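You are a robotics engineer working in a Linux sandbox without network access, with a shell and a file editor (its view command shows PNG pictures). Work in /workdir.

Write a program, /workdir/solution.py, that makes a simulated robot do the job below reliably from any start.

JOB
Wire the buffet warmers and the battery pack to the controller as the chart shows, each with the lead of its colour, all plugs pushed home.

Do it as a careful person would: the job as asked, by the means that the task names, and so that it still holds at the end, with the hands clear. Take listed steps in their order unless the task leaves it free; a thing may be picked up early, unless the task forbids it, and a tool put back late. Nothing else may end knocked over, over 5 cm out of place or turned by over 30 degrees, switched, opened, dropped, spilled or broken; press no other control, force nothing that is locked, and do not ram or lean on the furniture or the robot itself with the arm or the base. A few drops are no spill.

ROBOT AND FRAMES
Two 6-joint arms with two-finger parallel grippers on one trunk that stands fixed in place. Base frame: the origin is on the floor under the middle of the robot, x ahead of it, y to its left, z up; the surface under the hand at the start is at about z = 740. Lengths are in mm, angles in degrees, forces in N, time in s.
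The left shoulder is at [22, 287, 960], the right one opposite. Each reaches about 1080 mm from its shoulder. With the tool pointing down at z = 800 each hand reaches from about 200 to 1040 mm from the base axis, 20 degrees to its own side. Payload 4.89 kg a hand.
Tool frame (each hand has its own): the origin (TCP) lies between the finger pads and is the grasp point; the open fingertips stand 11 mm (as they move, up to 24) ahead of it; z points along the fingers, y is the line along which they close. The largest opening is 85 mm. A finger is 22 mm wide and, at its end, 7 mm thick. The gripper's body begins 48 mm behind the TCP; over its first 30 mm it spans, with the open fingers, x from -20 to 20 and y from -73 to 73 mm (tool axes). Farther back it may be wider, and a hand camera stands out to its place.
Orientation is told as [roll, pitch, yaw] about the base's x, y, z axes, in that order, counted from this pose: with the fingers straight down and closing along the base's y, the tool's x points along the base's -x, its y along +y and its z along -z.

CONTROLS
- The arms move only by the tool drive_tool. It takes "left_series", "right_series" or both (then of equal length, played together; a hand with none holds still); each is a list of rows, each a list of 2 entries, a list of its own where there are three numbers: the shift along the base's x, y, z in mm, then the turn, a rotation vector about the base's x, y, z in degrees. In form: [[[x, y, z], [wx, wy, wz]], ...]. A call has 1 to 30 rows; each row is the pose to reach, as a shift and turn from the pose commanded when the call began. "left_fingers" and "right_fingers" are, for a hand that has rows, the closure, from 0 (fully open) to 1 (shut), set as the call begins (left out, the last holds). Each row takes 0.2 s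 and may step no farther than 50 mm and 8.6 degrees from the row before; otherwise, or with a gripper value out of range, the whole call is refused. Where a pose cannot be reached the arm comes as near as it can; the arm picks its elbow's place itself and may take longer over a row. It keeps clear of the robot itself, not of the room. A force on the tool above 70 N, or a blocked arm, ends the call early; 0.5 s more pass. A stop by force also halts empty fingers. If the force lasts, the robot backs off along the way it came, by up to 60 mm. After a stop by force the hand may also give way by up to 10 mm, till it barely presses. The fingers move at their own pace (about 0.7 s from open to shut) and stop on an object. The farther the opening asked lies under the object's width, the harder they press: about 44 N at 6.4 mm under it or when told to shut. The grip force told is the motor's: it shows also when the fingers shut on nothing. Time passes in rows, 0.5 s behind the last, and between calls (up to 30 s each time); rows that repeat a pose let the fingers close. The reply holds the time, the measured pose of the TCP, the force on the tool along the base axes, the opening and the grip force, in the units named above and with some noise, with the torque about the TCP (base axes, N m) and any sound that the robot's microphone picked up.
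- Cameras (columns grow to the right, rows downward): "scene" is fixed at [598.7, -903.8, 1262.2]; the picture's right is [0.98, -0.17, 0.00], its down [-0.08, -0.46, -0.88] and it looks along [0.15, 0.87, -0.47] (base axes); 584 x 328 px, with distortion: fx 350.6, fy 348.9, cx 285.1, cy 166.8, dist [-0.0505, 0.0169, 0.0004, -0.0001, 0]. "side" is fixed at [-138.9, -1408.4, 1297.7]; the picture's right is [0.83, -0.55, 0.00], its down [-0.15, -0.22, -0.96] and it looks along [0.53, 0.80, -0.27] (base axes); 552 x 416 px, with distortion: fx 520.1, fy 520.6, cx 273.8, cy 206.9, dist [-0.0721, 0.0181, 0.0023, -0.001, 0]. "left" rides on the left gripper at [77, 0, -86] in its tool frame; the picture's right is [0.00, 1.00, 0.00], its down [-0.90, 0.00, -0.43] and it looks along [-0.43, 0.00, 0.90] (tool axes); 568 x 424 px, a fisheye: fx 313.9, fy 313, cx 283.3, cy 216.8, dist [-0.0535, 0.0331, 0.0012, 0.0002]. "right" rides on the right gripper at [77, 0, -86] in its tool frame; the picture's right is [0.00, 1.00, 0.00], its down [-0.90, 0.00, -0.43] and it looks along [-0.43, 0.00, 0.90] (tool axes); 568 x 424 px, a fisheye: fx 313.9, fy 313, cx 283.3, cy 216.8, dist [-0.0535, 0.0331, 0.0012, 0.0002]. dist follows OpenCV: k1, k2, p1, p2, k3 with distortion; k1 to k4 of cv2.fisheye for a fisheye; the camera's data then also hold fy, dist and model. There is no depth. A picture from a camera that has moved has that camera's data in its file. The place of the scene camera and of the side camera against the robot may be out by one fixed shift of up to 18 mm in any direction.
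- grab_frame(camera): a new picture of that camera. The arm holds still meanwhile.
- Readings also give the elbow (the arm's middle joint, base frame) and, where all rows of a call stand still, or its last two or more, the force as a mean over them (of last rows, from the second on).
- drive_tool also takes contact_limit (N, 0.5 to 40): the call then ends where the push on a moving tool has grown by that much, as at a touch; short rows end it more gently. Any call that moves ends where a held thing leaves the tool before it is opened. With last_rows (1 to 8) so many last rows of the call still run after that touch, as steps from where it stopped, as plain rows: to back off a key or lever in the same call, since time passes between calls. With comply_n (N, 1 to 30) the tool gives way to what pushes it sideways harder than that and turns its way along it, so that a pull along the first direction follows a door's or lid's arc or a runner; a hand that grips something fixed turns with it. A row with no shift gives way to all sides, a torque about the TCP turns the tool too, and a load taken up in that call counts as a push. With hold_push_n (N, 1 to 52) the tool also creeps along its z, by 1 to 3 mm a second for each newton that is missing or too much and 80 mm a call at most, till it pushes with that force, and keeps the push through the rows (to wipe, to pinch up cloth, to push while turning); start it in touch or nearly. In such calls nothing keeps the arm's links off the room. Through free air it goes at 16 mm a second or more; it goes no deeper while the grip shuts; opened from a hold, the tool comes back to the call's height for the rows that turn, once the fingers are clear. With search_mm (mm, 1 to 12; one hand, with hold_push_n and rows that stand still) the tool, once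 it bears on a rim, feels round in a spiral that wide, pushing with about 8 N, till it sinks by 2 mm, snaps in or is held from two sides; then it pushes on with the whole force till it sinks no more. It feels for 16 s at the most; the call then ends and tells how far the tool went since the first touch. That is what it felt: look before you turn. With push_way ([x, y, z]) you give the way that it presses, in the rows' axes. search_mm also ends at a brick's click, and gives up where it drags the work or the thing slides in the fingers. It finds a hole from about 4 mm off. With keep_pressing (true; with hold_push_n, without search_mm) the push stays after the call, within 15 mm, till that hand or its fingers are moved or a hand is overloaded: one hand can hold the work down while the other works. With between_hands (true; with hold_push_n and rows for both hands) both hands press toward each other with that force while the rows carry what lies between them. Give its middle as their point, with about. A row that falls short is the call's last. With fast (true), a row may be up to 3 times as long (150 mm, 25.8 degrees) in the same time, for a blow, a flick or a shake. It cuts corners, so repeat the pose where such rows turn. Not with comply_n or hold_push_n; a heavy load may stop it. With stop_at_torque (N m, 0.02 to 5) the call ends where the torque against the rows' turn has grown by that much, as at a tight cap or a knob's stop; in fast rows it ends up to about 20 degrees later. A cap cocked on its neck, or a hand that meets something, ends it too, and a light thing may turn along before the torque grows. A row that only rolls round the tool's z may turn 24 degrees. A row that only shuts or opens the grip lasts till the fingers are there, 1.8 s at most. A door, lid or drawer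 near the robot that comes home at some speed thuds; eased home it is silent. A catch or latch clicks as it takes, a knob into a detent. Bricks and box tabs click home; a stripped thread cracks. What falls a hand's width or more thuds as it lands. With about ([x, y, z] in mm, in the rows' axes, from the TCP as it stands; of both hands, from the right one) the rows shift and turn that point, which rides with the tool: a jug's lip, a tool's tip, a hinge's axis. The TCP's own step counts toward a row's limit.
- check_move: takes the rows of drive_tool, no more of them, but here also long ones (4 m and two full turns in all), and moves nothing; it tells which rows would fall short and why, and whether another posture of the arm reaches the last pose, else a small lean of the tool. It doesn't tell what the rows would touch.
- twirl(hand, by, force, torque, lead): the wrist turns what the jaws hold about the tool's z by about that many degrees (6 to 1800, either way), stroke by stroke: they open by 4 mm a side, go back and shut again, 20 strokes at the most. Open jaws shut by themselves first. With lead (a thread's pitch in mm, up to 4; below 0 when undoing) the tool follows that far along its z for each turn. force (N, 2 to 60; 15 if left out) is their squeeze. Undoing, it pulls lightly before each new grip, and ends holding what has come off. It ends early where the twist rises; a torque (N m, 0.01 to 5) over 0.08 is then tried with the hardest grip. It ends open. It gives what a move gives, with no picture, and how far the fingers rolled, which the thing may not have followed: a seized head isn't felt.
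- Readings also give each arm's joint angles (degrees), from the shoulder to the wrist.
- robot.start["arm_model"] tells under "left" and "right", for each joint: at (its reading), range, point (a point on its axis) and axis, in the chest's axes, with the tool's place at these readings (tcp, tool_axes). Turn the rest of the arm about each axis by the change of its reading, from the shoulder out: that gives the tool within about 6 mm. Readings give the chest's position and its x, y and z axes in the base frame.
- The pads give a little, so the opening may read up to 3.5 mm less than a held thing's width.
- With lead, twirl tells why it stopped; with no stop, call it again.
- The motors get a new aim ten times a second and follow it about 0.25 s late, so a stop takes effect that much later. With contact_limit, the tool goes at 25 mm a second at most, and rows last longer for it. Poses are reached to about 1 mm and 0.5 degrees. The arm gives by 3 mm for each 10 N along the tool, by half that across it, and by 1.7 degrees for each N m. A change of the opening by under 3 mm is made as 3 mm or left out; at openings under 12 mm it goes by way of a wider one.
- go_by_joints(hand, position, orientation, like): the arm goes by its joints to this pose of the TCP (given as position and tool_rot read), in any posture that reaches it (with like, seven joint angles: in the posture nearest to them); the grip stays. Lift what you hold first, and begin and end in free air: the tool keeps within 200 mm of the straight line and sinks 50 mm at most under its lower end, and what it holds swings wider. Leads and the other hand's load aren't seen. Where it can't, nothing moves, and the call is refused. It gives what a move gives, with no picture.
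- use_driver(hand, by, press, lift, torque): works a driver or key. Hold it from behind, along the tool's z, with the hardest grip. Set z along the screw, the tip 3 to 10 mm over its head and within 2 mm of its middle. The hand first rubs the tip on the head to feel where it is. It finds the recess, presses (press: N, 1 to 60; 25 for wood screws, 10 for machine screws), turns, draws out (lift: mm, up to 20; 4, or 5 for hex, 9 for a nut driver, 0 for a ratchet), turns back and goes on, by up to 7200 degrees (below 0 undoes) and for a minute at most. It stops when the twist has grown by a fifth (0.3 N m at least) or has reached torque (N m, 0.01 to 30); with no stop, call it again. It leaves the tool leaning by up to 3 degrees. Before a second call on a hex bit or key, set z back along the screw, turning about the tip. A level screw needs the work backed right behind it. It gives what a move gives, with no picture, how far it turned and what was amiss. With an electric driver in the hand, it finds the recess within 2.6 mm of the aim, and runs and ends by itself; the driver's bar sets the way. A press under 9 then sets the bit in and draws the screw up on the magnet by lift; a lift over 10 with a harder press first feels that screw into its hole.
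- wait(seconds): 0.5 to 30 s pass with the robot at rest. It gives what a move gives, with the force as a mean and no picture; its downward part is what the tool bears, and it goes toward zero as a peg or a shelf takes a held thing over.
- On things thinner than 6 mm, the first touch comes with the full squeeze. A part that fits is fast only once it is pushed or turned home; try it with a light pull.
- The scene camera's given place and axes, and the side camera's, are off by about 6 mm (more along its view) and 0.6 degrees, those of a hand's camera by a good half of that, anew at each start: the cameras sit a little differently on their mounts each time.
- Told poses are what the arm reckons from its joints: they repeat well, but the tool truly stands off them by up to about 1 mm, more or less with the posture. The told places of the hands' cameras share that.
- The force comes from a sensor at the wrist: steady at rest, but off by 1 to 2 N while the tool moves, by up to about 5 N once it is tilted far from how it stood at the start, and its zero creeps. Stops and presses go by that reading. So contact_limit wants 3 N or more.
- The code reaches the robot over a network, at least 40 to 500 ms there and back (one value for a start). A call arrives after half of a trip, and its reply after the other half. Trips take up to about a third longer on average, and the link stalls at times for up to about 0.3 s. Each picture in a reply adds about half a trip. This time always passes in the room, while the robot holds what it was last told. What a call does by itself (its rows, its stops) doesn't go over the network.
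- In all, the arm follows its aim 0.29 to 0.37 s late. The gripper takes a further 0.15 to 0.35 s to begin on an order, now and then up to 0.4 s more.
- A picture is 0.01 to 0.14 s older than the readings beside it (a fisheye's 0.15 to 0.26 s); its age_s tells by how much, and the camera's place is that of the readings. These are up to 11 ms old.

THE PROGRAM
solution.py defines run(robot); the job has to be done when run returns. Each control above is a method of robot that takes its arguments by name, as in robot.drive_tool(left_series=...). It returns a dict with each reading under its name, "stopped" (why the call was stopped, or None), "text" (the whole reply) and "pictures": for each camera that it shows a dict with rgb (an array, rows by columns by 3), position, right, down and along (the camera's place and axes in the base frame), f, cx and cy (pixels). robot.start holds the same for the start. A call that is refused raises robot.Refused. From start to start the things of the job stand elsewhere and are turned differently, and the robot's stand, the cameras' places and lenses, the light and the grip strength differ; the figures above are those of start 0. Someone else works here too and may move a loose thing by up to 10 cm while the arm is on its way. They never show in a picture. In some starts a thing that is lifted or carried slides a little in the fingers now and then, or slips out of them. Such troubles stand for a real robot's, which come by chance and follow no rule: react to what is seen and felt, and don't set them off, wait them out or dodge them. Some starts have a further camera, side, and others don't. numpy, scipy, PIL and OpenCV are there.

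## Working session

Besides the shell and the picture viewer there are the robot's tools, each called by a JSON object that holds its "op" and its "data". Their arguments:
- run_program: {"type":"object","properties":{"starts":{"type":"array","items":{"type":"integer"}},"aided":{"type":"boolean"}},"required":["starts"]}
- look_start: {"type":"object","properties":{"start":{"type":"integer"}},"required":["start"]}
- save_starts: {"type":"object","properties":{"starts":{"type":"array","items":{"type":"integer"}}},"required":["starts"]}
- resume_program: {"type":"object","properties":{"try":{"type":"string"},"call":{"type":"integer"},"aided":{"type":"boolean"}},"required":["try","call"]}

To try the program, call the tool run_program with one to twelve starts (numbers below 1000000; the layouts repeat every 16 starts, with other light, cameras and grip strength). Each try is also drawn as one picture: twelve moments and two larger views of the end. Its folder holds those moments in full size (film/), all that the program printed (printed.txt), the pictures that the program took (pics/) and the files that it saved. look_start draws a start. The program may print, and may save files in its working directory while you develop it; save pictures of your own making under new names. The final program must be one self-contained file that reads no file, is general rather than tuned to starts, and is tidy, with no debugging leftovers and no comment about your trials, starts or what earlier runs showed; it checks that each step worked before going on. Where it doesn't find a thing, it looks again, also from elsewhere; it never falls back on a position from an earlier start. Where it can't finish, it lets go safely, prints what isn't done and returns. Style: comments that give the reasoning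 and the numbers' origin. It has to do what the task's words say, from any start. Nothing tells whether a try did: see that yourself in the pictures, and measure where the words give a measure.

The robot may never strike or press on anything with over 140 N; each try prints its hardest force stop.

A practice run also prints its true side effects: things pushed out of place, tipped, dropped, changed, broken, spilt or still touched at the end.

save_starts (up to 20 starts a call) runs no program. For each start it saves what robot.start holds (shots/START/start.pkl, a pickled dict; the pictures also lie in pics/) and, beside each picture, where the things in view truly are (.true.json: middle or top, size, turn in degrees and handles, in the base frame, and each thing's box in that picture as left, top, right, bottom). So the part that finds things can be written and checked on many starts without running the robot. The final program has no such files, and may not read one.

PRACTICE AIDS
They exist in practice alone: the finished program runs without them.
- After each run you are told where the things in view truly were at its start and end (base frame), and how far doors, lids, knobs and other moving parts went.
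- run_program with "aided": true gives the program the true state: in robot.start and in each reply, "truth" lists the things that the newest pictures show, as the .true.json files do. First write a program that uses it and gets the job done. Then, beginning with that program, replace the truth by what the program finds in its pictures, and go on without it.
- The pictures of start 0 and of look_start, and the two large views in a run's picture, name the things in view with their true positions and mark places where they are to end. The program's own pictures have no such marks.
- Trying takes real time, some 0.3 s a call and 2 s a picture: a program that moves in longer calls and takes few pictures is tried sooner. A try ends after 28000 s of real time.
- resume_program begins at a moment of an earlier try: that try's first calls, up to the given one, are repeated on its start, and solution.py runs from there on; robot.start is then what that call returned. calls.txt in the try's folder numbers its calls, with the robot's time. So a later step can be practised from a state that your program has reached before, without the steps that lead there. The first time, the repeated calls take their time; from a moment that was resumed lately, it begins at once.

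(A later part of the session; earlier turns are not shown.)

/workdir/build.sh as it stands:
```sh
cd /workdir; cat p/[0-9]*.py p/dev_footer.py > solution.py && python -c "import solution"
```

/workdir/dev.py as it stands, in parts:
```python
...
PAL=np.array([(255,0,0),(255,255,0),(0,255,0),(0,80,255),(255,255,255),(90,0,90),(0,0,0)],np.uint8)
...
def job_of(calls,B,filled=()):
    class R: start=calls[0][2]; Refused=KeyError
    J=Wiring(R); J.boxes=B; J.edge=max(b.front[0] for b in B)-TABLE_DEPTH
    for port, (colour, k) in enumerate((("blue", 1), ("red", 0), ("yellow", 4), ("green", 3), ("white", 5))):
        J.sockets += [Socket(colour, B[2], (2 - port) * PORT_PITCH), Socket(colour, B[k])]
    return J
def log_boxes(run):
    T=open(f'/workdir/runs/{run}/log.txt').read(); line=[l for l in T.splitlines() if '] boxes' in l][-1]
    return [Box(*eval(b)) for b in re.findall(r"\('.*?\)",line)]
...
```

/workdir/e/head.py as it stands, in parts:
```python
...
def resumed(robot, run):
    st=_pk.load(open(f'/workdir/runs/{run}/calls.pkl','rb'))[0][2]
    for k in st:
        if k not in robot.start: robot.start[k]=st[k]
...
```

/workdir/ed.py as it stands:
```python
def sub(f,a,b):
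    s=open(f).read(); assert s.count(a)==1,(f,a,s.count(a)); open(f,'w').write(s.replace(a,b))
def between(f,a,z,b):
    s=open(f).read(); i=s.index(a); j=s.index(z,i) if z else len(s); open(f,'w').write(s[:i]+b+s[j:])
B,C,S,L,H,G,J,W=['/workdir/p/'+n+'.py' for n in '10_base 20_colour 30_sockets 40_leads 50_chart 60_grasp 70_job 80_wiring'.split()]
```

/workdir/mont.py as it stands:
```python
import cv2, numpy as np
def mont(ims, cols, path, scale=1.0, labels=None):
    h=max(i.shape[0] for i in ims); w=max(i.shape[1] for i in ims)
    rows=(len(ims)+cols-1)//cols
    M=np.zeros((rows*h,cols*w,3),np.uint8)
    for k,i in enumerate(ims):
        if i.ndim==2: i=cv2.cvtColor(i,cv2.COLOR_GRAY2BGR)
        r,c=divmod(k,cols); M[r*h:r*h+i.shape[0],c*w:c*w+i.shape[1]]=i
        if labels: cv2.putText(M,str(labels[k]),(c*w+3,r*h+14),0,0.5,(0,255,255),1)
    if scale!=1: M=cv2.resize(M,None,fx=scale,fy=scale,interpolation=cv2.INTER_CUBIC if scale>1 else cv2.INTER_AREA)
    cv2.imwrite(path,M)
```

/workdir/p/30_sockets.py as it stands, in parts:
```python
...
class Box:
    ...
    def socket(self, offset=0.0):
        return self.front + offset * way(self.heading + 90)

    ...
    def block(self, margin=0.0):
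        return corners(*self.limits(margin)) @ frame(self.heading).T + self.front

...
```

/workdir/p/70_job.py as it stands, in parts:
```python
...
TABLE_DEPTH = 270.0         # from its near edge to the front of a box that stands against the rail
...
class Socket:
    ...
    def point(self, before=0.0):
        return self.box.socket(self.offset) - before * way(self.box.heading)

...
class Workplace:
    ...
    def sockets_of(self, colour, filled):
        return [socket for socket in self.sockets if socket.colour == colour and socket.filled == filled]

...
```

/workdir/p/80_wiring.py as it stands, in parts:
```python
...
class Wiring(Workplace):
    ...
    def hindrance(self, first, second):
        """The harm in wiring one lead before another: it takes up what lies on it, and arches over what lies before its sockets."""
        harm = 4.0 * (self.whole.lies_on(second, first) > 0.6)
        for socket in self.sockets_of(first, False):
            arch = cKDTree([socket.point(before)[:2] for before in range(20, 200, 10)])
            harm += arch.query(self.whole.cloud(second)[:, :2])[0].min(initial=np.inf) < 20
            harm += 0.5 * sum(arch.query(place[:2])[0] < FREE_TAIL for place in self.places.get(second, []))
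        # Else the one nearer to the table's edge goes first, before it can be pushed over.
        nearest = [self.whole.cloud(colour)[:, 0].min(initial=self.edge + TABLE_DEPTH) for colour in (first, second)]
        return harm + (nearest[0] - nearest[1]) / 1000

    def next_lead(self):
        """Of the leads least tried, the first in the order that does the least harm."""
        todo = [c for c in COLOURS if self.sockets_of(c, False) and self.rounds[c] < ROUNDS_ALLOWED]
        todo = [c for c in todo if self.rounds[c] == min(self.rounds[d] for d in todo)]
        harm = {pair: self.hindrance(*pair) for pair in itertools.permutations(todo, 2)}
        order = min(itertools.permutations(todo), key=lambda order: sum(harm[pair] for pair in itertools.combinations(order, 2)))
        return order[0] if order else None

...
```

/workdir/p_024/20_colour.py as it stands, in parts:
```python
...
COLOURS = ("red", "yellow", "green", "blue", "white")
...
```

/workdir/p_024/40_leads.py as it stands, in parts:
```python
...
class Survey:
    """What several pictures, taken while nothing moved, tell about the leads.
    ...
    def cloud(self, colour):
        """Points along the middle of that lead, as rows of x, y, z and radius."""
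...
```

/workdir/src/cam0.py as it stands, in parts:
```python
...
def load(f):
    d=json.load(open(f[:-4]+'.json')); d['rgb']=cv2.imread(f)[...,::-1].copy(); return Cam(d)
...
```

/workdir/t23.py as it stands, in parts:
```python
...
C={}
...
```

```bash
cd /workdir; awk '/^\[c29[0-9] |^\[c30[0-4] |^\[c32[5-9] |^\[c33[0-4] |^\[c35[5-9] |^\[c36[0-9] |^\[c37[7-9] |^\[c38[0-9] |^\[c39[0-9] /' runs/024_start85/log.txt | cut -c1-170; ls -d runs/*start37 runs/*start5 runs/*start21 runs/*start53; grep -e PLAN -e SETB runs/019_start37/log.txt | cut -c1-150
```

```text
[c290 p84] find white [774.3, -118.3, 748.6] [774.6, -117.3, 748.7, 106.9, 2.2, 1.9, 95.8] [815.0, -105.6, 749.3, 107.6, 4.0, 7.7, 95.5]
[c290 p84] PLAN white plug in the controller right 2.3 [775.1, -118.9, 765.7, 286.9, -2.2] 26.0 0.0 0.0 False [708.7, -497.9, -94.1]
[c291 p84]   . r [775.6, -118.6, 890.4] [2.0, -73.1] F [0.7, -0.2, -0.3] w 26.4 t 800.7
[c292 p84]   . r [775.2, -119.0, 811.4] [2.0, -73.0] F [0.6, 0.4, -0.7] w 26.4 t 805.7
[c293 p85] refit [774.6, -117.5, 749.0, 107.4, 3.4, 3.5]
[c294 p85]   . r [774.2, -119.4, 765.5] [2.4, -73.0] F [0.4, 1.0, -0.7] w 26.4 t 810.1
[c295 p85]   . r [774.2, -119.4, 765.6] [2.4, -73.0] F [0.5, 1.0, -0.4] w 14.1 t 813.0
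[c296 p85]   . r [774.7, -119.3, 773.4] [2.4, -73.0] F [0.4, 0.5, -0.8] w 14.1 t 814.6
[c297 p85]   . r [747.2, -33.8, 773.6] [2.4, -73.0] F [1.0, -0.6, -0.7] w 14.1 t 819.3
[c298 p85]   . r [747.7, -33.8, 890.5] [2.3, -73.0] F [0.7, -1.2, -2.7] w 14.1 t 825.0
[c299 p85]   . r [749.6, -39.6, 918.3] [-1.0, -67.7] F [1.5, -2.6, -4.8] w 14.1 t 827.8 stopped in row 2 (right hand): the force on the tool changed by as much as was ask
[c300 p85]   . r [773.9, -117.3, 892.9] [3.0, -73.0] F [-0.2, -0.3, -0.3] w 14.1 t 829.9
[c301 p85]   . r [774.2, -119.2, 771.0] [2.6, -73.0] F [-0.2, 0.9, -0.8] w 14.1 t 835.8
[c302 p85]   . r [773.7, -119.0, 771.0] [2.4, -73.0] F [0.2, 0.1, -0.5] w 26.0 t 838.7
[c303 p85]   . r [774.6, -120.3, 806.2] [2.4, -73.0] F [0.3, 0.4, -0.8] w 26.0 t 840.5
[c304 p85]   . r [774.1, -120.2, 890.5] [2.4, -73.0] F [0.1, 0.7, -0.5] w 26.0 t 842.2
[c304 p85] SETBACK white the hand was held up on its way
[c325 p95]   . r [769.5, -111.5, 766.9] [11.6, 101.4] F [0.4, 0.7, 0.0] w 14.1 t 887.9
[c326 p95]   . r [769.3, -111.0, 774.7] [11.6, 101.6] F [0.0, 0.6, -0.6] w 14.1 t 889.4
[c327 p95]   . r [751.7, -23.6, 775.5] [11.6, 101.6] F [0.4, 0.9, 0.2] w 14.1 t 894.0
[c328 p95]   . r [751.6, -24.7, 888.6] [12.1, 101.0] F [1.4, -1.5, -4.5] w 14.1 t 899.7
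[c329 p95]   . r [753.6, -30.3, 909.6] [9.6, 97.9] F [0.1, 0.5, -0.6] w 14.1 t 902.1 stopped in row 2 (right hand): the force on the tool changed by as much as was asked;
[c330 p95]   . r [768.9, -110.9, 890.3] [11.7, 101.2] F [0.6, 1.2, 0.3] w 14.1 t 904.3
[c331 p95]   . r [769.8, -111.1, 774.1] [11.8, 101.2] F [-6.3, 1.0, 3.0] w 14.1 t 910.4 stopped in row 12 (right hand): the force on the tool changed by as much as was as
[c332 p95]   . r [769.0, -111.2, 774.0] [11.8, 101.1] F [-3.3, 0.8, 0.9] w 25.5 t 913.2
[c333 p95]   . r [767.8, -103.7, 808.9] [11.5, 101.3] F [0.0, 1.1, -0.1] w 26.0 t 915.0
[c334 p95]   . r [768.2, -104.2, 890.1] [11.8, 101.2] F [0.5, 1.4, -0.8] w 26.0 t 916.7
[c334 p95] SETBACK white the hand was held up on its way
[c355 p104]   . r [771.9, -147.2, 772.5] [0.3, 95.6] F [0.5, 0.1, -0.4] w 2.9 t 965.0
[c356 p104]   . r [771.5, -146.8, 890.8] [-0.2, 95.6] F [0.1, 0.1, -0.5] w 2.4 t 970.9
[c357 p104]   . r [778.4, -130.9, 1395.4] [-44.9, 18.0] F [0.6, -1.7, -1.8] w 2.4 t 992.2
[c358 p104]   . r [763.9, -541.8, 1396.7] [-30.1, -8.0] F [0.1, -0.5, -0.7] w 2.4 t 997.5
[c359 p104]   . r [763.0, -541.9, 1360.7] [-29.8, -8.3] F [0.4, -1.1, -0.6] w 2.4 t 999.4
[c360 p104]   . r [775.4, -341.3, 1125.9] [-22.6, -4.2] F [0.7, -0.6, -0.7] w 2.4 t 1003.8
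[c361 p104]   . r [786.3, -140.6, 891.0] [-15.2, -0.5] F [0.5, -0.6, -0.7] w 2.9 t 1008.1
[c361 p104] lay [738.7, -77.9, 747.5, 90.0]
[c362 p104]   . r [738.8, -112.6, 895.8] [0.3, 90.2] F [0.2, 0.4, -0.6] w 2.9 t 1012.2
[c363 p104]   . r [739.6, -112.3, 786.2] [0.3, 90.1] F [0.4, 0.3, -1.2] w 2.9 t 1017.7
[c364 p104]   . r [739.2, -111.8, 771.7] [-0.4, 90.1] F [1.0, 0.4, 0.3] w 2.4 t 1019.8
[c365 p104]   . r [739.2, -111.8, 771.8] [-0.4, 90.1] F [0.9, 0.7, 0.1] w 25.5 t 1023.1
[c366 p104]   . r [738.7, -112.5, 805.6] [-0.4, 90.1] F [0.6, 0.8, -1.0] w 25.5 t 1024.8
[c367 p104]   . r [738.5, -112.4, 890.9] [-0.4, 90.1] F [0.1, 0.9, -1.0] w 25.5 t 1026.4
[c368 p104]   . r [695.8, -135.9, 923.2] [-20.4, 53.3] F [0.8, -0.9, -1.1] w 85.1 t 1029.4
[c377 p108]   . r [743.3, -89.2, 767.4] [-16.8, 74.9] F [0.3, 0.0, -1.0] w 26.0 t 1048.3
[c378 p108]   . r [743.1, -89.1, 767.4] [-16.7, 75.1] F [0.4, 0.2, -0.8] w 14.1 t 1051.1
[c379 p108]   . r [743.1, -89.5, 775.4] [-16.8, 74.9] F [0.8, -0.3, -1.6] w 14.1 t 1052.6
[c380 p108]   . r [742.7, -89.4, 890.4] [-16.8, 75.4] F [0.6, 0.0, -1.0] w 14.1 t 1058.2
[c381 p108]   . r [777.3, -69.9, 1430.0] [-44.5, 20.9] F [-0.9, -1.7, -0.9] w 14.1 t 1080.9
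[c382 p108]   . r [764.1, -542.2, 1431.5] [-30.1, -7.7] F [0.1, -0.2, -0.3] w 14.1 t 1086.7
[c383 p108]   . r [762.7, -541.0, 1395.1] [-30.3, -7.9] F [0.4, -0.5, -0.3] w 14.1 t 1088.6
[c384 p108]   . r [775.1, -341.0, 1143.3] [-22.8, -4.4] F [0.3, -0.4, -0.5] w 14.1 t 1093.1
[c385 p108]   . r [786.4, -140.8, 889.6] [-15.1, -0.2] F [0.3, 0.1, -0.3] w 14.1 t 1097.6
[c386 p108]   . r [790.0, -141.0, 887.9] [-16.4, -0.3] F [0.1, 0.1, -0.3] w 14.1 t 1099.5
[c388 p109]   . r [790.3, -76.6, 887.2] [-16.8, -0.2] F [0.0, -0.1, -0.6] w 14.1 t 1102.8
[c390 p110]   . r [685.8, -58.1, 932.4] [-16.8, -0.2] F [0.2, -0.2, -0.8] w 14.1 t 1106.7
[c392 p111]   . r [684.8, -158.2, 931.9] [-16.4, -0.3] F [-0.1, 0.4, 0.2] w 14.1 t 1110.3
[c393 p112] ring [-26.0, 15.5, 0.1] -0.3 -0.3 1 1
[c394 p112]   . r [761.2, -117.9, 887.6] [-16.8, -7.0] F [-0.1, 0.6, -0.4] w 14.1 t 1116.5
[c395 p113] ring [-0.2, 0.1, 0.0] -6.8 -6.8 1 1
[c396 p113]   . r [773.1, -87.1, 822.5] [-17.0, -6.7] F [0.2, -0.1, -0.3] w 14.1 t 1121.3
[c397 p113]   . r [788.1, -89.5, 802.1] [-16.4, -6.6] F [0.2, 0.0, -0.2] w 14.1 t 1123.4
[c398 p113]   . r [804.8, -91.9, 802.3] [-15.9, -6.9] F [-11.9, -0.7, 1.6] w 14.1 t 1126.9
[c399 p113]   . r [814.8, -94.5, 802.0] [-15.8, -7.0] F [-11.5, -4.8, -0.8] w 14.1 t 1129.5
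runs/004_start5
runs/008_start5
runs/011_start5
runs/019_start37
runs/025_start5
[c51 p32] PLAN blue plug in the controller left 0.2 [642.5, 177.4, 766.4, -72.2, 15.6] 26.0 15.0 0.0 True [709.2, 371.6, 94.7]
[c78 p38] PLAN blue plug in the warmer left 0.2 [712.3, 374.7, 766.3, 64.9, 14.2] 26.0 15.0 0.0 True None
[c109 p49] PLAN green plug in the warmer right 0.0 [649.3, -97.4, 766.3, 71.5, 15.0] 26.0 15.0 0.0 True [679.2, -18.4, 93.5]
[c136 p55] PLAN green plug in the controller right 1.1 [673.3, -45.9, 766.3, 87.3, 14.4] 26.0 15.0 0.0 True None
[c168 p66] PLAN red plug in the controller right 0.1 [659.9, -266.0, 766.4, 115.8, 15.7] 26.0 15.0 0.0 True [649.2, 296.6, 108.0]
[c196 p72] PLAN red plug in the warmer left 1.2 [651.1, 305.1, 766.5, 99.1, 16.8] 26.0 15.0 0.0 True None
[c227 p83] PLAN yellow plug in the controller right 4.0 [742.9, -47.3, 765.6, -73.3, 7.8] 20.0 10.0 0.0 True [709.2, -423.4, -93.8]
[c239 p84] SETBACK yellow the hand was held up on its way
[c245 p87] PLAN white plug in the controller right 1.6 [774.7, -119.2, 764.4, 106.6, 0.4] 26.0 0.0 0.0 False [709.2, -498.4, -94.0]
[c257 p88] SETBACK white the hand was held up on its way
[c273 p97] PLAN yellow plug in the controller right 4.1 [782.5, -29.0, 766.6, -72.7, 19.2] 20.0 20.0 0.0 True [709.2, -423.4, -93.8]
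[c301 p103] PLAN yellow plug in the warmer right 0.2 [742.5, -439.6, 766.2, -72.5, 13.0] 26.0 15.0 0.0 True None
[c333 p114] PLAN white plug in the controller right 6.9 [770.7, -155.5, 763.3, -50.9, 0.0] 18.0 0.0 52.2 False [709.2, -498.4, -94.1]
[c344 p114] SETBACK white the hand was held up on its way
[c360 p123] PLAN white plug in the controller right 8.4 [752.9, -117.9, 763.3, 90.9, 0.0] 18.0 0.0 162.3 False [709.2, -498.4, -94.1]
[c371 p123] SETBACK white the hand was held up on its way
[c387 p132] PLAN white plug in the controller right 7.2 [741.3, -151.6, 766.8, 24.5, 25.2] 26.0 26.0 0.0 True [709.2, -498.4, -94.1]
[c415 p138] PLAN white plug in the battery right 2.4 [727.7, -408.2, 767.8, -105.9, -1.9] 26.0 15.0 0.0 True Nonels: cannot access 'runs/*start21': No such file or directory
ls: cannot access 'runs/*start53': No such file or directory
```

```bash
cd /workdir; ls shots/5/pics; python -c "
import cv2,numpy as np
a=cv2.imread('shots/5/pics/000_scene.png')[140:290,240:440]; b=cv2.imread('shots/5/pics/000_left.png'); c=cv2.imread('shots/5/pics/000_right.png')[250:400,180:380]
a=cv2.resize(a,None,fx=4,fy=4,interpolation=cv2.INTER_CUBIC); c=cv2.resize(c,None,fx=4,fy=4,interpolation=cv2.INTER_CUBIC)
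cv2.imwrite('v/a.png',np.hstack([a,cv2.rotate(c,cv2.ROTATE_180)]))"
```

```text
000_left.json
000_left.png
000_left.true.json
000_right.json
000_right.png
000_right.true.json
000_scene.json
000_scene.png
000_scene.true.json
000_side.json
000_side.png
000_side.true.json
```

View /workdir/v/a.png

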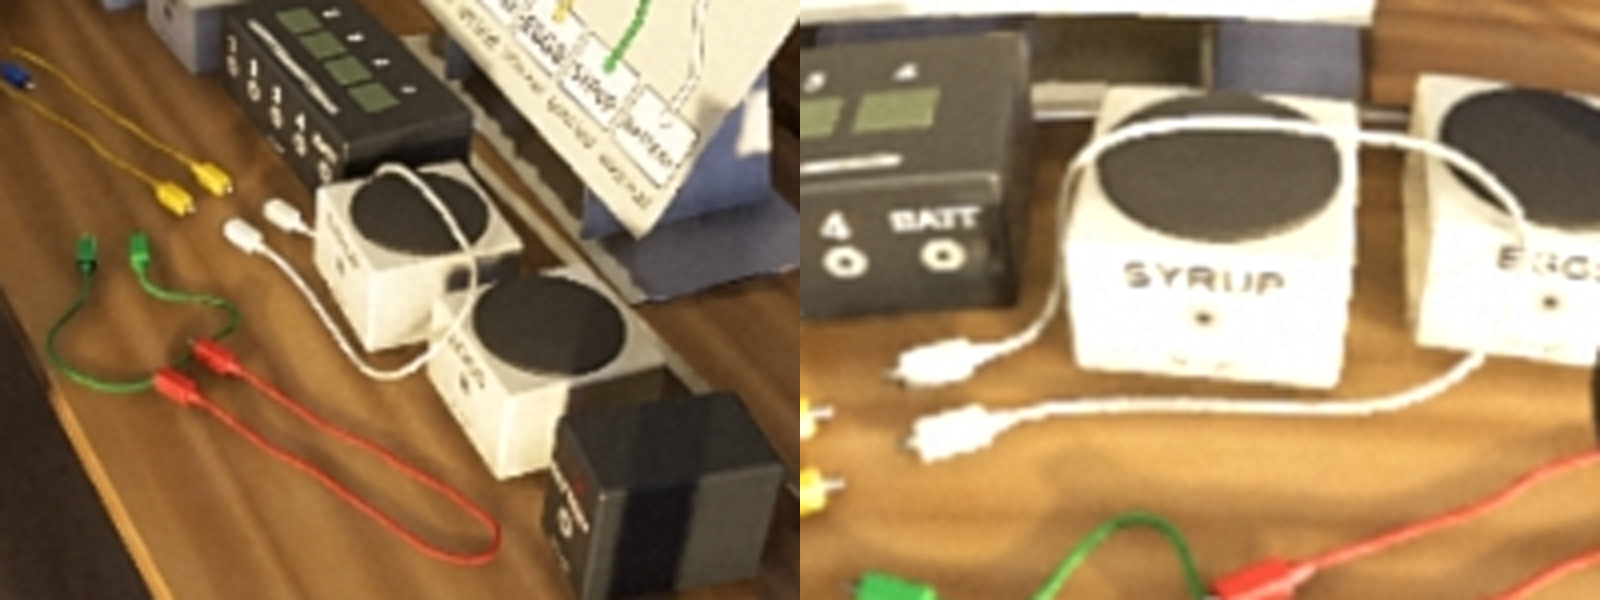

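```bash
cd /workdir; for d in runs/*/; do n=$(ls $d/pics 2>/dev/null | wc -l); [ $n -gt 0 ] && echo -n "$d $n; "; done; echo; ls -t t*.py | head -3; ls -la v/*.pkl | grep -v -e mount -e boxes_ | head; grep -l next_lead t*.py
```

```text
runs/025_start5/ 8; 
t23.py
t24.py
t14.py
-rw-r--r-- 1 agent agent   730445 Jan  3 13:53 v/clouds.pkl
-rw-r--r-- 1 agent agent 16015847 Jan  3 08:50 v/colstat.pkl
t14.py
```

```bash
cd /workdir; cat t23.py; python -c "
import pickle; C=pickle.load(open('v/clouds.pkl','rb')); print(type(C), list(C)[:30]); x=C[list(C)[0]]; print(type(x), x.keys() if hasattr(x,'keys') else [type(y) for y in x])"
```

```text
from dev import *
C={}
for run in FULL:
    V,c,r=load2(run); B=log_boxes(run); J=job_of(c,B)
    S=J.survey([v for v in V[:14] if v.tool[2,2]<-0.85]); C[run]={k:S.cloud(k) for k in COLOURS}
    if run=='022_start49':
        S=J.survey(V[41:47]); C[run+'b']={k:S.cloud(k) for k in COLOURS}
pickle.dump(C,open('v/clouds.pkl','wb'))
for run,cl in C.items():
    out=[]
    for a,b in itertools.combinations(COLOURS,2):
        clouds=cl[a],cl[b]
        cr=clouds[0][np.any(np.linalg.norm(clouds[0][:,None,:2]-clouds[1][:,:2],axis=2)<10,1),:2]
        if not len(cr): continue
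        r=[]
        for R in (22,12):
            near=[c[cKDTree(cr).query(c[:,:2])[0]<R] for c in clouds]
            u=[p[:,2]-np.maximum(p[:,3]-1,CABLE_RADIUS) for p in near]
            r+=[np.median(u[0])-np.median(u[1]),np.minimum(u[0],755).mean()-np.minimum(u[1],755).mean(), np.minimum(near[0][:,2],758).mean()-np.minimum(near[1][:,2],758).mean()]
        out.append(f'{a[0]}/{b[0]} n{len(cr)} {np.array(r)}')
    print(run,' | '.join(out))
<class 'dict'> ['015_start0', '015_start19', '015_start2', '019_start37', '019_start40', '019_start45', '019_start46', '022_start49', '022_start49b', '022_start52', '022_start54', '022_start55', '022_start57', '022_start58', '022_start59', '022_start60']
<class 'dict'> dict_keys(['red', 'yellow', 'green', 'blue', 'white'])
```

```bash
cd /workdir; cat > t25.py <<'E'
from dev import *
C=pickle.load(open('v/clouds.pkl','rb')); ims=[]
for run,cl in C.items():
    if run.endswith('b'): continue
    calls=pickle.load(open(f'runs/{run}/calls.pkl','rb')); J=job_of(calls,log_boxes(run))
    S=Survey([],740.); S.clouds=cl; J.whole=S; J.places={}
    for c in COLOURS:
        s=cl[c][cl[c][:,3]>5,:3]; P=[]
        while len(s) and len(P)<2: P.append(s[0]); s=s[np.linalg.norm(s-s[0],axis=1)>25]
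        J.places[c]=P
    o=''
    H={(a[0]+b[0]):round(float(J.hindrance(a,b)),1) for a,b in itertools.permutations(COLOURS,2)}
    while (c:=J.next_lead()):
        o+=c[0]
        for s in J.sockets_of(c,False): s.filled=True
    print(run,int(run.split('start')[1])%16,o,{a+b:H[a+b] for a,b in itertools.combinations(o,2) if H[a+b]>0.4})
    im=np.full((420,1200,3),60,np.uint8); f=lambda p:np.int32(np.c_[600-p[:,1],1000-p[:,0]])
    for b in J.boxes: cv2.fillConvexPoly(im,cv2.convexHull(f(b.block())),(110,110,110))
    for s in J.sockets: cv2.circle(im,tuple(f(s.point()[None])[0]),9,PAL[COLOURS.index(s.colour)][::-1].tolist(),-1)
    for k,c in enumerate(COLOURS):
        for p,q in zip(f(cl[c]),cl[c]): cv2.circle(im,tuple(p),int(max(q[3],2)),PAL[k][::-1].tolist(),-1)
    cv2.putText(im,f"{int(run.split('start')[1])%16} {o}",(10,40),0,1.4,(255,255,255),3); ims.append(im)
mont(ims,3,'v/a.png',0.45,['']*len(ims))
E
python t25.py > v/o1.txt
python - <<'E'
from ed import *
sub(W,'''            arch = cKDTree([socket.point(before)[:2] for before in range(20, 200, 10)])
            harm += arch.query(self.whole.cloud(second)[:, :2])[0].min(initial=np.inf) < 20
''','''            befores = np.arange(20, 200, 10)
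            arch = cKDTree([socket.point(before)[:2] for before in befores])
            gaps, nearest = arch.query(self.whole.cloud(second)[:, :2])
            harm += (220 - befores[nearest][gaps < 20].min(initial=220)) / 70      # near the socket it gives the least
''')
sub(W,'''        nearest = [self.whole.cloud(colour)[:, 0].min(initial=self.edge + TABLE_DEPTH) for colour in (first, second)]
        return harm + (nearest[0] - nearest[1]) / 1000''','''        fronts = [self.whole.cloud(colour)[:, 0].min(initial=self.edge + TABLE_DEPTH) for colour in (first, second)]
        return harm + (fronts[0] - fronts[1]) / 1000''')
E
python t25.py > v/o2.txt; cat v/o1.txt; echo; cat v/o2.txt
```

```text
015_start0 0 wgybr {'wg': 1.0, 'wy': 1.0, 'wr': 1.1, 'gy': 1.9, 'gr': 0.6, 'yr': 2.2}
015_start19 3 wgybr {'wg': 2.0, 'wr': 0.9, 'gr': 0.9, 'yr': 1.0}
015_start2 2 gybwr {'gy': 1.9, 'gw': 1.9, 'yw': 1.0, 'yr': 1.5, 'wr': 1.1}
019_start37 5 byrgw {'by': 1.9, 'yr': 1.0, 'gw': 1.8}
019_start40 8 wgybr {'wg': 1.0, 'wr': 0.9, 'gy': 1.9, 'gr': 0.9, 'yr': 1.0}
019_start45 13 brwgy {'by': 3.0, 'rg': 1.0, 'ry': 1.9}
019_start46 14 rwgby {'rg': 1.9, 'rb': 0.9, 'ry': 0.9, 'wg': 1.0, 'wy': 1.0, 'gy': 2.0, 'by': 2.0}
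022_start49 1 gybrw {'gy': 1.9, 'gr': 1.0, 'gw': 1.4, 'yr': 1.1, 'yw': 1.0}
022_start52 4 wgybr {'wg': 1.1, 'gy': 0.9, 'gr': 1.0, 'yr': 1.1}
022_start54 6 wbryg {'wr': 1.0, 'wy': 1.0, 'wg': 2.0, 'by': 2.0, 'ry': 1.0, 'yg': 1.1}
022_start55 7 rbwyg {'ry': 1.9, 'by': 2.0, 'wg': 2.1}
022_start57 9 rgwyb {'ry': 1.8, 'gw': 1.8, 'gy': 0.8}
022_start58 10 gybrw {'gr': 0.9, 'gw': 1.8, 'yr': 1.1, 'yw': 1.0}
022_start59 11 wgbyr {'wy': 1.1, 'gy': 2.0, 'gr': 1.1, 'by': 2.0}
022_start60 12 wgybr {'wg': 1.0, 'wr': 1.1, 'gr': 1.1, 'yr': 1.1}

015_start0 0 wygbr {'wy': 1.0, 'wg': 1.2, 'wr': 0.7, 'yg': 2.2, 'yr': 2.2, 'gr': 0.6}
015_start19 3 rwgyb {'rw': 0.6, 'ry': 2.6, 'rb': 0.5, 'wg': 1.8}
015_start2 2 wgryb {'wg': 1.1, 'wr': 2.4, 'wy': 2.5, 'gy': 2.8, 'ry': 1.4}
019_start37 5 byrwg {'by': 3.3, 'yr': 2.4, 'wg': 2.0}
019_start40 8 ybrwg {'yr': 2.0, 'yw': 1.6, 'yg': 2.0, 'rg': 1.1, 'wg': 1.3}
019_start45 13 rwgyb {'rg': 1.0, 'ry': 2.2, 'rb': 1.5, 'yb': 4.0}
019_start46 14 brwyg {'by': 2.0, 'bg': 1.0, 'ry': 1.3, 'rg': 2.4, 'wy': 1.0, 'wg': 0.8, 'yg': 2.4}
022_start49 1 wygbr {'wy': 0.5, 'wg': 1.2, 'wr': 0.6, 'yg': 3.1, 'yr': 0.7, 'gr': 1.0}
022_start52 4 wgybr {'wg': 1.4, 'gy': 0.9, 'gr': 1.0, 'yr': 0.8}
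022_start54 6 wbyrg {'wy': 1.0, 'wr': 1.4, 'wg': 1.6, 'by': 2.9, 'yr': 1.4, 'yg': 1.1}
022_start55 7 wyrgb {'wr': 1.6, 'wg': 2.2, 'yr': 0.9, 'yb': 4.0}
022_start57 9 wyrgb {'wg': 1.6, 'yr': 1.1, 'yg': 1.2}
022_start58 10 wgybr {'wg': 1.4, 'wr': 1.5, 'gr': 0.9, 'yr': 0.8}
022_start59 11 wgbyr {'wy': 1.1, 'gy': 2.7, 'gr': 1.1, 'by': 2.7}
022_start60 12 wgybr {'wg': 1.6, 'wr': 1.9, 'gr': 1.1, 'yr': 1.7}
```

View /workdir/v/a.png

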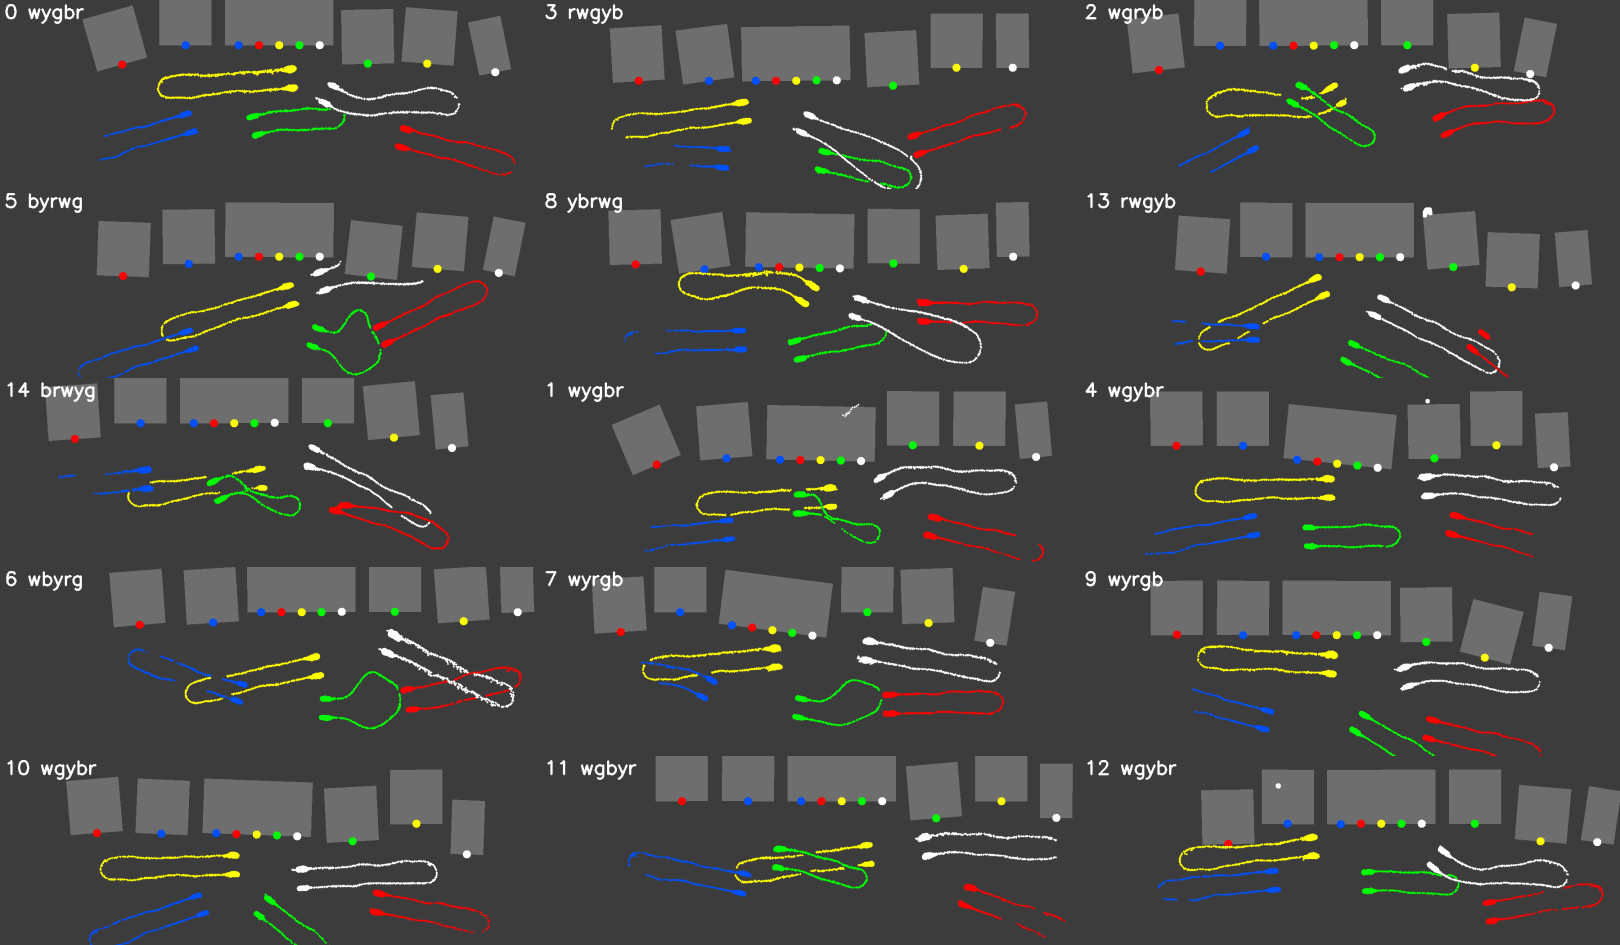

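```bash
cd /workdir; python - <<'E'
from ed import *
sub(W,'harm = 4.0 * (self.whole.lies_on','harm = 8.0 * (self.whole.lies_on')
E
python t25.py | cut -c1-24; sh build.sh
```

```text
015_start0 0 wygbr {'wy'
015_start19 3 rwgyb {'rw
015_start2 2 wgryb {'wg'
019_start37 5 byrwg {'by
019_start40 8 ybrwg {'yr
019_start45 13 brwgy {'b
019_start46 14 brwyg {'b
022_start49 1 wygbr {'wy
022_start52 4 wgybr {'wg
022_start54 6 wbyrg {'wy
022_start55 7 bwyrg {'by
022_start57 9 wyrgb {'wg
022_start58 10 wgybr {'w
022_start59 11 wgbyr {'w
022_start60 12 wgybr {'w
```

{"op": "run_program", "data": {"starts": [101,113,114,127,123,103,104,109]}}

```text
start 101: the program ran to its end; ended at 1081 s after 417 calls; force stops 0; side effects: none; picture: runs/026_start101/film.png
truly, at the start (base frame, mm): red lead middle [737.0, -380.0, 743.0]; red plug middle [657.0, -260.0, 747.0], turned 95.0 degrees; red plug middle [695.0, -242.0, 747.0], turned 136.0 degrees; blue lead middle [621.0, 316.0, 743.0]; blue plug middle [645.0, 172.0, 747.0], turned -135.0 degrees; blue plug middle [684.0, 185.0, 747.0], turned -72.0 degrees; yellow lead middle [717.0, 116.0, 743.0]; yellow plug middle [744.0, -49.0, 747.0], turned -59.0 degrees; yellow plug middle [785.0, -37.0, 747.0], turned -74.0 degrees; green lead middle [656.0, -189.0, 743.0]; green plug middle [651.0, -91.0, 747.0], turned 127.0 degrees; green plug middle [691.0, -104.0, 747.0], turned -39.0 degrees; white lead middle [828.0, -245.0, 787.0]; white plug middle [775.0, -118.0, 747.0], turned 6.0 degrees; white plug middle [815.0, -106.0, 747.0], turned 138.0 degrees; syrup warmer middle [866.0, -231.0, 781.0], turned -97.0 degrees
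truly, at the end (base frame, mm): red lead middle [716.0, 165.0, 773.0]; red plug middle [835.0, 323.0, 781.0], turned -174.0 degrees; red plug middle [835.0, 25.0, 782.0], turned 46.0 degrees; blue lead middle [689.0, 126.0, 755.0]; blue plug middle [836.0, 70.0, 782.0], turned -178.0 degrees; blue plug middle [819.0, 181.0, 782.0], turned -166.0 degrees; yellow lead middle [688.0, -182.0, 757.0]; yellow plug middle [835.0, -20.0, 781.0], turned 9.0 degrees; yellow plug middle [808.0, -371.0, 781.0], turned -139.0 degrees; green lead middle [723.0, -145.0, 757.0]; green plug middle [835.0, -65.0, 781.0], turned -1.0 degrees; green plug middle [802.0, -222.0, 782.0], turned -48.0 degrees; white lead middle [704.0, -321.0, 752.0]; white plug middle [835.0, -110.0, 782.0], turned 25.0 degrees; white plug middle [811.0, -507.0, 782.0], turned 78.0 degrees

start 113: the program ran to its end; ended at 796 s after 345 calls; force stops 0; side effects: none; picture: runs/026_start113/film.png
truly, at the start (base frame, mm): red lead middle [636.0, -410.0, 743.0]; red plug middle [649.0, -265.0, 747.0], turned 70.0 degrees; red plug middle [690.0, -275.0, 747.0], turned 102.0 degrees; blue lead middle [647.0, 325.0, 743.0]; blue plug middle [642.0, 180.0, 747.0], turned 81.0 degrees; blue plug middle [683.0, 184.0, 747.0], turned 92.0 degrees; yellow lead middle [725.0, 120.0, 743.0]; yellow plug middle [713.0, -47.0, 747.0], turned 82.0 degrees; yellow plug middle [755.0, -45.0, 747.0], turned 121.0 degrees; green lead middle [678.0, -76.0, 745.0]; green plug middle [699.0, 25.0, 747.0], turned 164.0 degrees; green plug middle [741.0, 24.0, 747.0], turned -118.0 degrees; white lead middle [776.0, -322.0, 743.0]; white plug middle [740.0, -173.0, 747.0], turned 151.0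 degrees; white plug middle [777.0, -153.0, 747.0], turned 107.0 degrees; coffee warmer middle [863.0, 364.0, 781.0], turned -67.0 degrees
truly, at the end (base frame, mm): red lead middle [713.0, 161.0, 765.0]; red plug middle [820.0, 20.0, 782.0], turned -86.0 degrees; red plug middle [794.0, 335.0, 782.0], turned -154.0 degrees; blue lead middle [681.0, 118.0, 762.0]; blue plug middle [808.0, 185.0, 782.0], turned -85.0 degrees; blue plug middle [818.0, 65.0, 782.0], turned -180.0 degrees; yellow lead middle [708.0, -204.0, 782.0]; yellow plug middle [836.0, -374.0, 782.0], turned -95.0 degrees; yellow plug middle [822.0, -25.0, 782.0], turned 147.0 degrees; green lead middle [732.0, -161.0, 769.0]; green plug middle [836.0, -228.0, 782.0], turned 31.0 degrees; green plug middle [824.0, -70.0, 782.0], turned -159.0 degrees; white lead middle [703.0, -311.0, 763.0]; white plug middle [823.0, -502.0, 782.0], turned 73.0 degrees; white plug middle [826.0, -115.0, 781.0], turned 94.0 degrees

start 114: the program ran to its end; ended at 2017 s after 843 calls; force stops 0; side effects: wm control was pushed out of place; picture: runs/026_start114/film.png
truly, at the start (base frame, mm): red lead middle [748.0, -345.0, 743.0]; red plug middle [702.0, -215.0, 747.0], turned 155.0 degrees; red plug middle [740.0, -198.0, 747.0], turned 112.0 degrees; blue lead middle [623.0, 350.0, 735.0]; blue plug middle [669.0, 214.0, 747.0], turned -119.0 degrees; blue plug middle [707.0, 233.0, 747.0], turned -145.0 degrees; yellow lead middle [769.0, 190.0, 742.0]; yellow plug middle [770.0, 20.0, 747.0], turned 160.0 degrees; yellow plug middle [807.0, 39.0, 747.0], turned 123.0 degrees; green lead middle [731.0, 20.0, 747.0]; green plug middle [773.0, 127.0, 747.0], turned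 -124.0 degrees; green plug middle [811.0, 108.0, 747.0], turned -119.0 degrees; white lead middle [818.0, -290.0, 743.0]; white plug middle [807.0, -133.0, 747.0], turned 118.0 degrees; white plug middle [848.0, -122.0, 747.0], turned 84.0 degrees
truly, at the end (base frame, mm): red lead middle [673.0, 351.0, 769.0]; red plug middle [832.0, 422.0, 782.0], turned -119.0 degrees; red plug middle [729.0, 221.0, 782.0], turned -25.0 degrees; blue lead middle [689.0, 332.0, 701.0]; blue plug middle [886.0, 290.0, 782.0], turned -90.0 degrees; blue plug middle [624.0, 353.0, 484.0], turned 82.0 degrees; yellow lead middle [706.0, -49.0, 759.0]; yellow plug middle [710.0, 180.0, 781.0], turned -113.0 degrees; yellow plug middle [852.0, -279.0, 782.0], turned -168.0 degrees; green lead middle [731.0, 2.0, 785.0]; green plug middle [690.0, 139.0, 782.0], turned 64.0 degrees; green plug middle [886.0, -128.0, 782.0], turned -67.0 degrees; white lead middle [715.0, -142.0, 764.0]; white plug middle [843.0, -402.0, 782.0], turned 78.0 degrees; white plug middle [671.0, 99.0, 781.0], turned -83.0 degrees
red lead: the hand was held up on its way
red lead: the hand was held up on its way
blue lead: the hand was held up on its way
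blue lead: the hand was held up on its way
blue lead: the lead can't be reached where it lies
blue lead: the hand was held up on its way
Not sure: 1 of the plugs were not heard to snap home.

start 127: the program ran to its end; ended at 962 s after 378 calls; force stops 0; side effects: none; picture: runs/026_start127/film.png
truly, at the start (base frame, mm): red lead middle [677.0, -366.0, 743.0]; red plug middle [689.0, -221.0, 747.0], turned 69.0 degrees; red plug middle [730.0, -230.0, 747.0], turned 102.0 degrees; blue lead middle [719.0, 297.0, 743.0]; blue plug middle [667.0, 162.0, 747.0], turned 64.0 degrees; blue plug middle [708.0, 152.0, 747.0], turned 68.0 degrees; yellow lead middle [801.0, 235.0, 743.0]; yellow plug middle [767.0, 77.0, 747.0], turned 60.0 degrees; yellow plug middle [807.0, 66.0, 747.0], turned 89.0 degrees; green lead middle [736.0, -129.0, 743.0]; green plug middle [795.0, -41.0, 747.0], turned 122.0 degrees; green plug middle [833.0, -58.0, 747.0], turned 10.0 degrees; white lead middle [808.0, -298.0, 743.0]; white plug middle [767.0, -135.0, 747.0], turned 137.0 degrees; white plug middle [809.0, -130.0, 747.0], turned 109.0 degrees
truly, at the end (base frame, mm): red lead middle [751.0, 204.0, 774.0]; red plug middle [841.0, 383.0, 782.0], turned -72.0 degrees; red plug middle [886.0, 75.0, 782.0], turned 91.0 degrees; blue lead middle [732.0, 164.0, 756.0]; blue plug middle [886.0, 120.0, 782.0], turned 149.0 degrees; blue plug middle [852.0, 237.0, 782.0], turned -172.0 degrees; yellow lead middle [737.0, -164.0, 775.0]; yellow plug middle [848.0, -322.0, 782.0], turned 28.0 degrees; yellow plug middle [886.0, 30.0, 782.0], turned 90.0 degrees; green lead middle [769.0, -90.0, 774.0]; green plug middle [852.0, -183.0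, 782.0], turned 15.0 degrees; green plug middle [885.0, -15.0, 782.0], turned 91.0 degrees; white lead middle [771.0, -244.0, 757.0]; white plug middle [862.0, -444.0, 782.0], turned 79.0 degrees; white plug middle [886.0, -60.0, 782.0], turned -18.0 degrees

start 123: the program ran to its end; ended at 925 s after 348 calls; force stops 0; side effects: none; picture: runs/026_start123/film.png
truly, at the start (base frame, mm): red lead middle [639.0, -483.0, 741.0]; red plug middle [667.0, -341.0, 747.0], turned -32.0 degrees; red plug middle [707.0, -355.0, 747.0], turned -17.0 degrees; blue lead middle [745.0, 291.0, 743.0]; blue plug middle [696.0, 156.0, 747.0], turned -83.0 degrees; blue plug middle [738.0, 145.0, 747.0], turned -100.0 degrees; yellow lead middle [758.0, 36.0, 743.0]; yellow plug middle [760.0, -131.0, 747.0], turned 83.0 degrees; yellow plug middle [801.0, -125.0, 747.0], turned 118.0 degrees; green lead middle [747.0, -42.0, 746.0]; green plug middle [752.0, 73.0, 747.0], turned -82.0 degrees; green plug middle [794.0, 69.0, 747.0], turned -90.0 degrees; white lead middle [801.0, -420.0, 743.0]; white plug middle [778.0, -259.0, 747.0], turned 105.0 degrees; white plug middle [819.0, -251.0, 747.0], turned 98.0 degrees
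truly, at the end (base frame, mm): red lead middle [786.0, 128.0, 767.0]; red plug middle [886.0, -25.0, 782.0], turned 17.0 degrees; red plug middle [885.0, 285.0, 782.0], turned 178.0 degrees; blue lead middle [752.0, 47.0, 759.0]; blue plug middle [885.0, 20.0, 781.0], turned -153.0 degrees; blue plug middle [884.0, 138.0, 781.0], turned -163.0 degrees; yellow lead middle [750.0, -261.0, 767.0]; yellow plug middle [885.0, -425.0, 782.0], turned -9.0 degrees; yellow plug middle [884.0, -70.0, 782.0], turned 90.0 degrees; green lead middle [761.0, -187.0, 763.0]; green plug middle [886.0, -115.0, 782.0], turned 5.0 degrees; green plug middle [847.0, -282.0, 782.0], turned 48.0 degrees; white lead middle [740.0, -331.0, 766.0]; white plug middle [886.0, -160.0, 782.0], turned -20.0 degrees; white plug middle [848.0, -547.0, 782.0], turned 111.0 degrees

start 103: the program ran to its end; ended at 924 s after 399 calls; force stops 0; side effects: none; picture: runs/026_start103/film.png
truly, at the start (base frame, mm): red lead middle [698.0, -320.0, 743.0]; red plug middle [674.0, -177.0, 747.0], turned 83.0 degrees; red plug middle [716.0, -176.0, 747.0], turned 122.0 degrees; blue lead middle [766.0, 365.0, 743.0]; blue plug middle [711.0, 238.0, 747.0], turned 36.0 degrees; blue plug middle [748.0, 218.0, 747.0], turned 77.0 degrees; yellow lead middle [783.0, 240.0, 743.0]; yellow plug middle [778.0, 73.0, 747.0], turned 84.0 degrees; yellow plug middle [820.0, 77.0, 747.0], turned 124.0 degrees; green lead middle [695.0, -85.0, 743.0]; green plug middle [666.0, 27.0, 747.0], turned -24.0 degrees; green plug middle [707.0, 20.0, 747.0], turned -29.0 degrees; white lead middle [789.0, -290.0, 743.0]; white plug middle [794.0, -123.0, 747.0], turned 112.0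 degrees; white plug middle [836.0, -130.0, 747.0], turned 92.0 degrees; battery pack middle [891.0, -412.0, 791.0], turned -100.0 degrees
truly, at the end (base frame, mm): red lead middle [750.0, 264.0, 765.0]; red plug middle [885.0, 121.0, 781.0], turned 26.0 degrees; red plug middle [843.0, 420.0, 782.0], turned 93.0 degrees; blue lead middle [749.0, 204.0, 757.0]; blue plug middle [885.0, 166.0, 781.0], turned -146.0 degrees; blue plug middle [885.0, 288.0, 782.0], turned 177.0 degrees; yellow lead middle [741.0, -92.0, 756.0]; yellow plug middle [875.0, -264.0, 782.0], turned -167.0 degrees; yellow plug middle [886.0, 76.0, 782.0], turned -139.0 degrees; green lead middle [780.0, -61.0, 760.0]; green plug middle [884.0, 31.0, 781.0], turned 2.0 degrees; green plug middle [886.0, -128.0, 782.0], turned -90.0 degrees; white lead middle [723.0, -192.0, 754.0]; white plug middle [885.0, -15.0, 781.0], turned 19.0 degrees; white plug middle [818.0, -399.0, 782.0], turned -27.0 degrees
yellow lead: the jaws closed on 0.0 mm

start 104: the program ran to its end; ended at 896 s after 368 calls; force stops 0; side effects: none; picture: runs/026_start104/film.png
truly, at the start (base frame, mm): red lead middle [724.0, -395.0, 743.0]; red plug middle [705.0, -251.0, 747.0], turned 95.0 degrees; red plug middle [747.0, -251.0, 747.0], turned 114.0 degrees; blue lead middle [662.0, 299.0, 743.0]; blue plug middle [644.0, 154.0, 747.0], turned 78.0 degrees; blue plug middle [686.0, 155.0, 747.0], turned 82.0 degrees; yellow lead middle [791.0, 162.0, 743.0]; yellow plug middle [748.0, 16.0, 747.0], turned 2.0 degrees; yellow plug middle [784.0, -7.0, 747.0], turned 79.0 degrees; green lead middle [667.0, -83.0, 743.0]; green plug middle [622.0, 24.0, 747.0], turned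 122.0 degrees; green plug middle [662.0, 36.0, 747.0], turned 110.0 degrees; white lead middle [682.0, -259.0, 744.0]; white plug middle [716.0, -97.0, 747.0], turned -108.0 degrees; white plug middle [756.0, -110.0, 747.0], turned 74.0 degrees
truly, at the end (base frame, mm): red lead middle [713.0, 217.0, 772.0]; red plug middle [820.0, 387.0, 782.0], turned -60.0 degrees; red plug middle [831.0, 70.0, 781.0], turned -9.0 degrees; blue lead middle [690.0, 159.0, 756.0]; blue plug middle [806.0, 231.0, 781.0], turned -153.0 degrees; blue plug middle [834.0, 116.0, 782.0], turned 165.0 degrees; yellow lead middle [688.0, -160.0, 754.0]; yellow plug middle [808.0, -341.0, 782.0], turned 92.0 degrees; yellow plug middle [828.0, 26.0, 782.0], turned -180.0 degrees; green lead middle [718.0, -95.0, 762.0]; green plug middle [826.0, -19.0, 782.0], turned -14.0 degrees; green plug middle [825.0, -185.0, 782.0], turned 12.0 degrees; white lead middle [697.0, -268.0, 764.0]; white plug middle [823.0, -64.0, 782.0], turned -105.0 degrees; white plug middle [835.0, -450.0, 782.0], turned 8.0 degrees

start 109: the program ran to its end; ended at 1066 s after 519 calls; force stops 0; side effects: wm green lead a on the floor; wm green lead b on the floor; picture: runs/026_start109/film.png
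truly, at the start (base frame, mm): red lead middle [575.0, -396.0, 734.0]; red plug middle [645.0, -270.0, 748.0], turned -127.0 degrees; red plug middle [678.0, -296.0, 747.0], turned -52.0 degrees; blue lead middle [682.0, 360.0, 744.0]; blue plug middle [666.0, 216.0, 747.0], turned -105.0 degrees; blue plug middle [696.0, 217.0, 751.0], turned 24.0 degrees; yellow lead middle [713.0, 217.0, 743.0]; yellow plug middle [765.0, 59.0, 747.0], turned 84.0 degrees; yellow plug middle [803.0, 76.0, 747.0], turned 126.0 degrees; green lead middle [591.0, -102.0, 742.0]; green plug middle [619.0, 12.0, 747.0], turned -112.0 degrees; green plug middle [657.0, -5.0, 747.0], turned -22.0 degrees; white lead middle [666.0, -211.0, 743.0]; white plug middle [720.0, -52.0, 747.0], turned 84.0 degrees; white plug middle [758.0, -71.0, 747.0], turned 72.0 degrees
truly, at the end (base frame, mm): red lead middle [700.0, 170.0, 760.0]; red plug middle [802.0, 333.0, 782.0], turned 43.0 degrees; red plug middle [830.0, 22.0, 781.0], turned -1.0 degrees; blue lead middle [709.0, 105.0, 777.0]; blue plug middle [828.0, 67.0, 782.0], turned 92.0 degrees; blue plug middle [836.0, 187.0, 782.0], turned -164.0 degrees; yellow lead middle [763.0, -166.0, 766.0]; yellow plug middle [767.0, -358.0, 783.0], turned -157.0 degrees; yellow plug middle [832.0, -23.0, 782.0], turned -168.0 degrees; green lead middle [494.0, -99.0, 3.0]; green plug middle [649.0, -134.0, 7.0], turned 14.0 degrees; green plug middle [414.0, -238.0, 7.0], turned -106.0 degrees; white lead middle [683.0, -311.0, 772.0]; white plug middle [834.0, -113.0, 782.0], turned -128.0 degrees; white plug middle [784.0, -501.0, 781.0], turned 9.0 degrees; battery pack middle [860.0, -494.0, 791.0], turned -85.0 degrees
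yellow lead: the hand was held up on its way
yellow lead: the hand was held up on its way
green lead: the lead is nowhere to be seen
green lead: the lead is nowhere to be seen
green lead: the lead is nowhere to be seen
green lead: the lead is nowhere to be seen
green lead: the lead is nowhere to be seen
green lead: the lead is nowhere to be seen
green lead: the lead is nowhere to be seen
green lead: the lead is nowhere to be seen
green lead: the lead is nowhere to be seen
green lead: the lead is nowhere to be seen
green lead: the lead is nowhere to be seen
green lead: the lead is nowhere to be seen
green lead: the lead is nowhere to be seen
green lead: the lead is nowhere to be seen
green lead: the lead is nowhere to be seen
green lead: the lead is nowhere to be seen
Not done: the green plug in the controller.
Not done: the green plug in the warmer.
```

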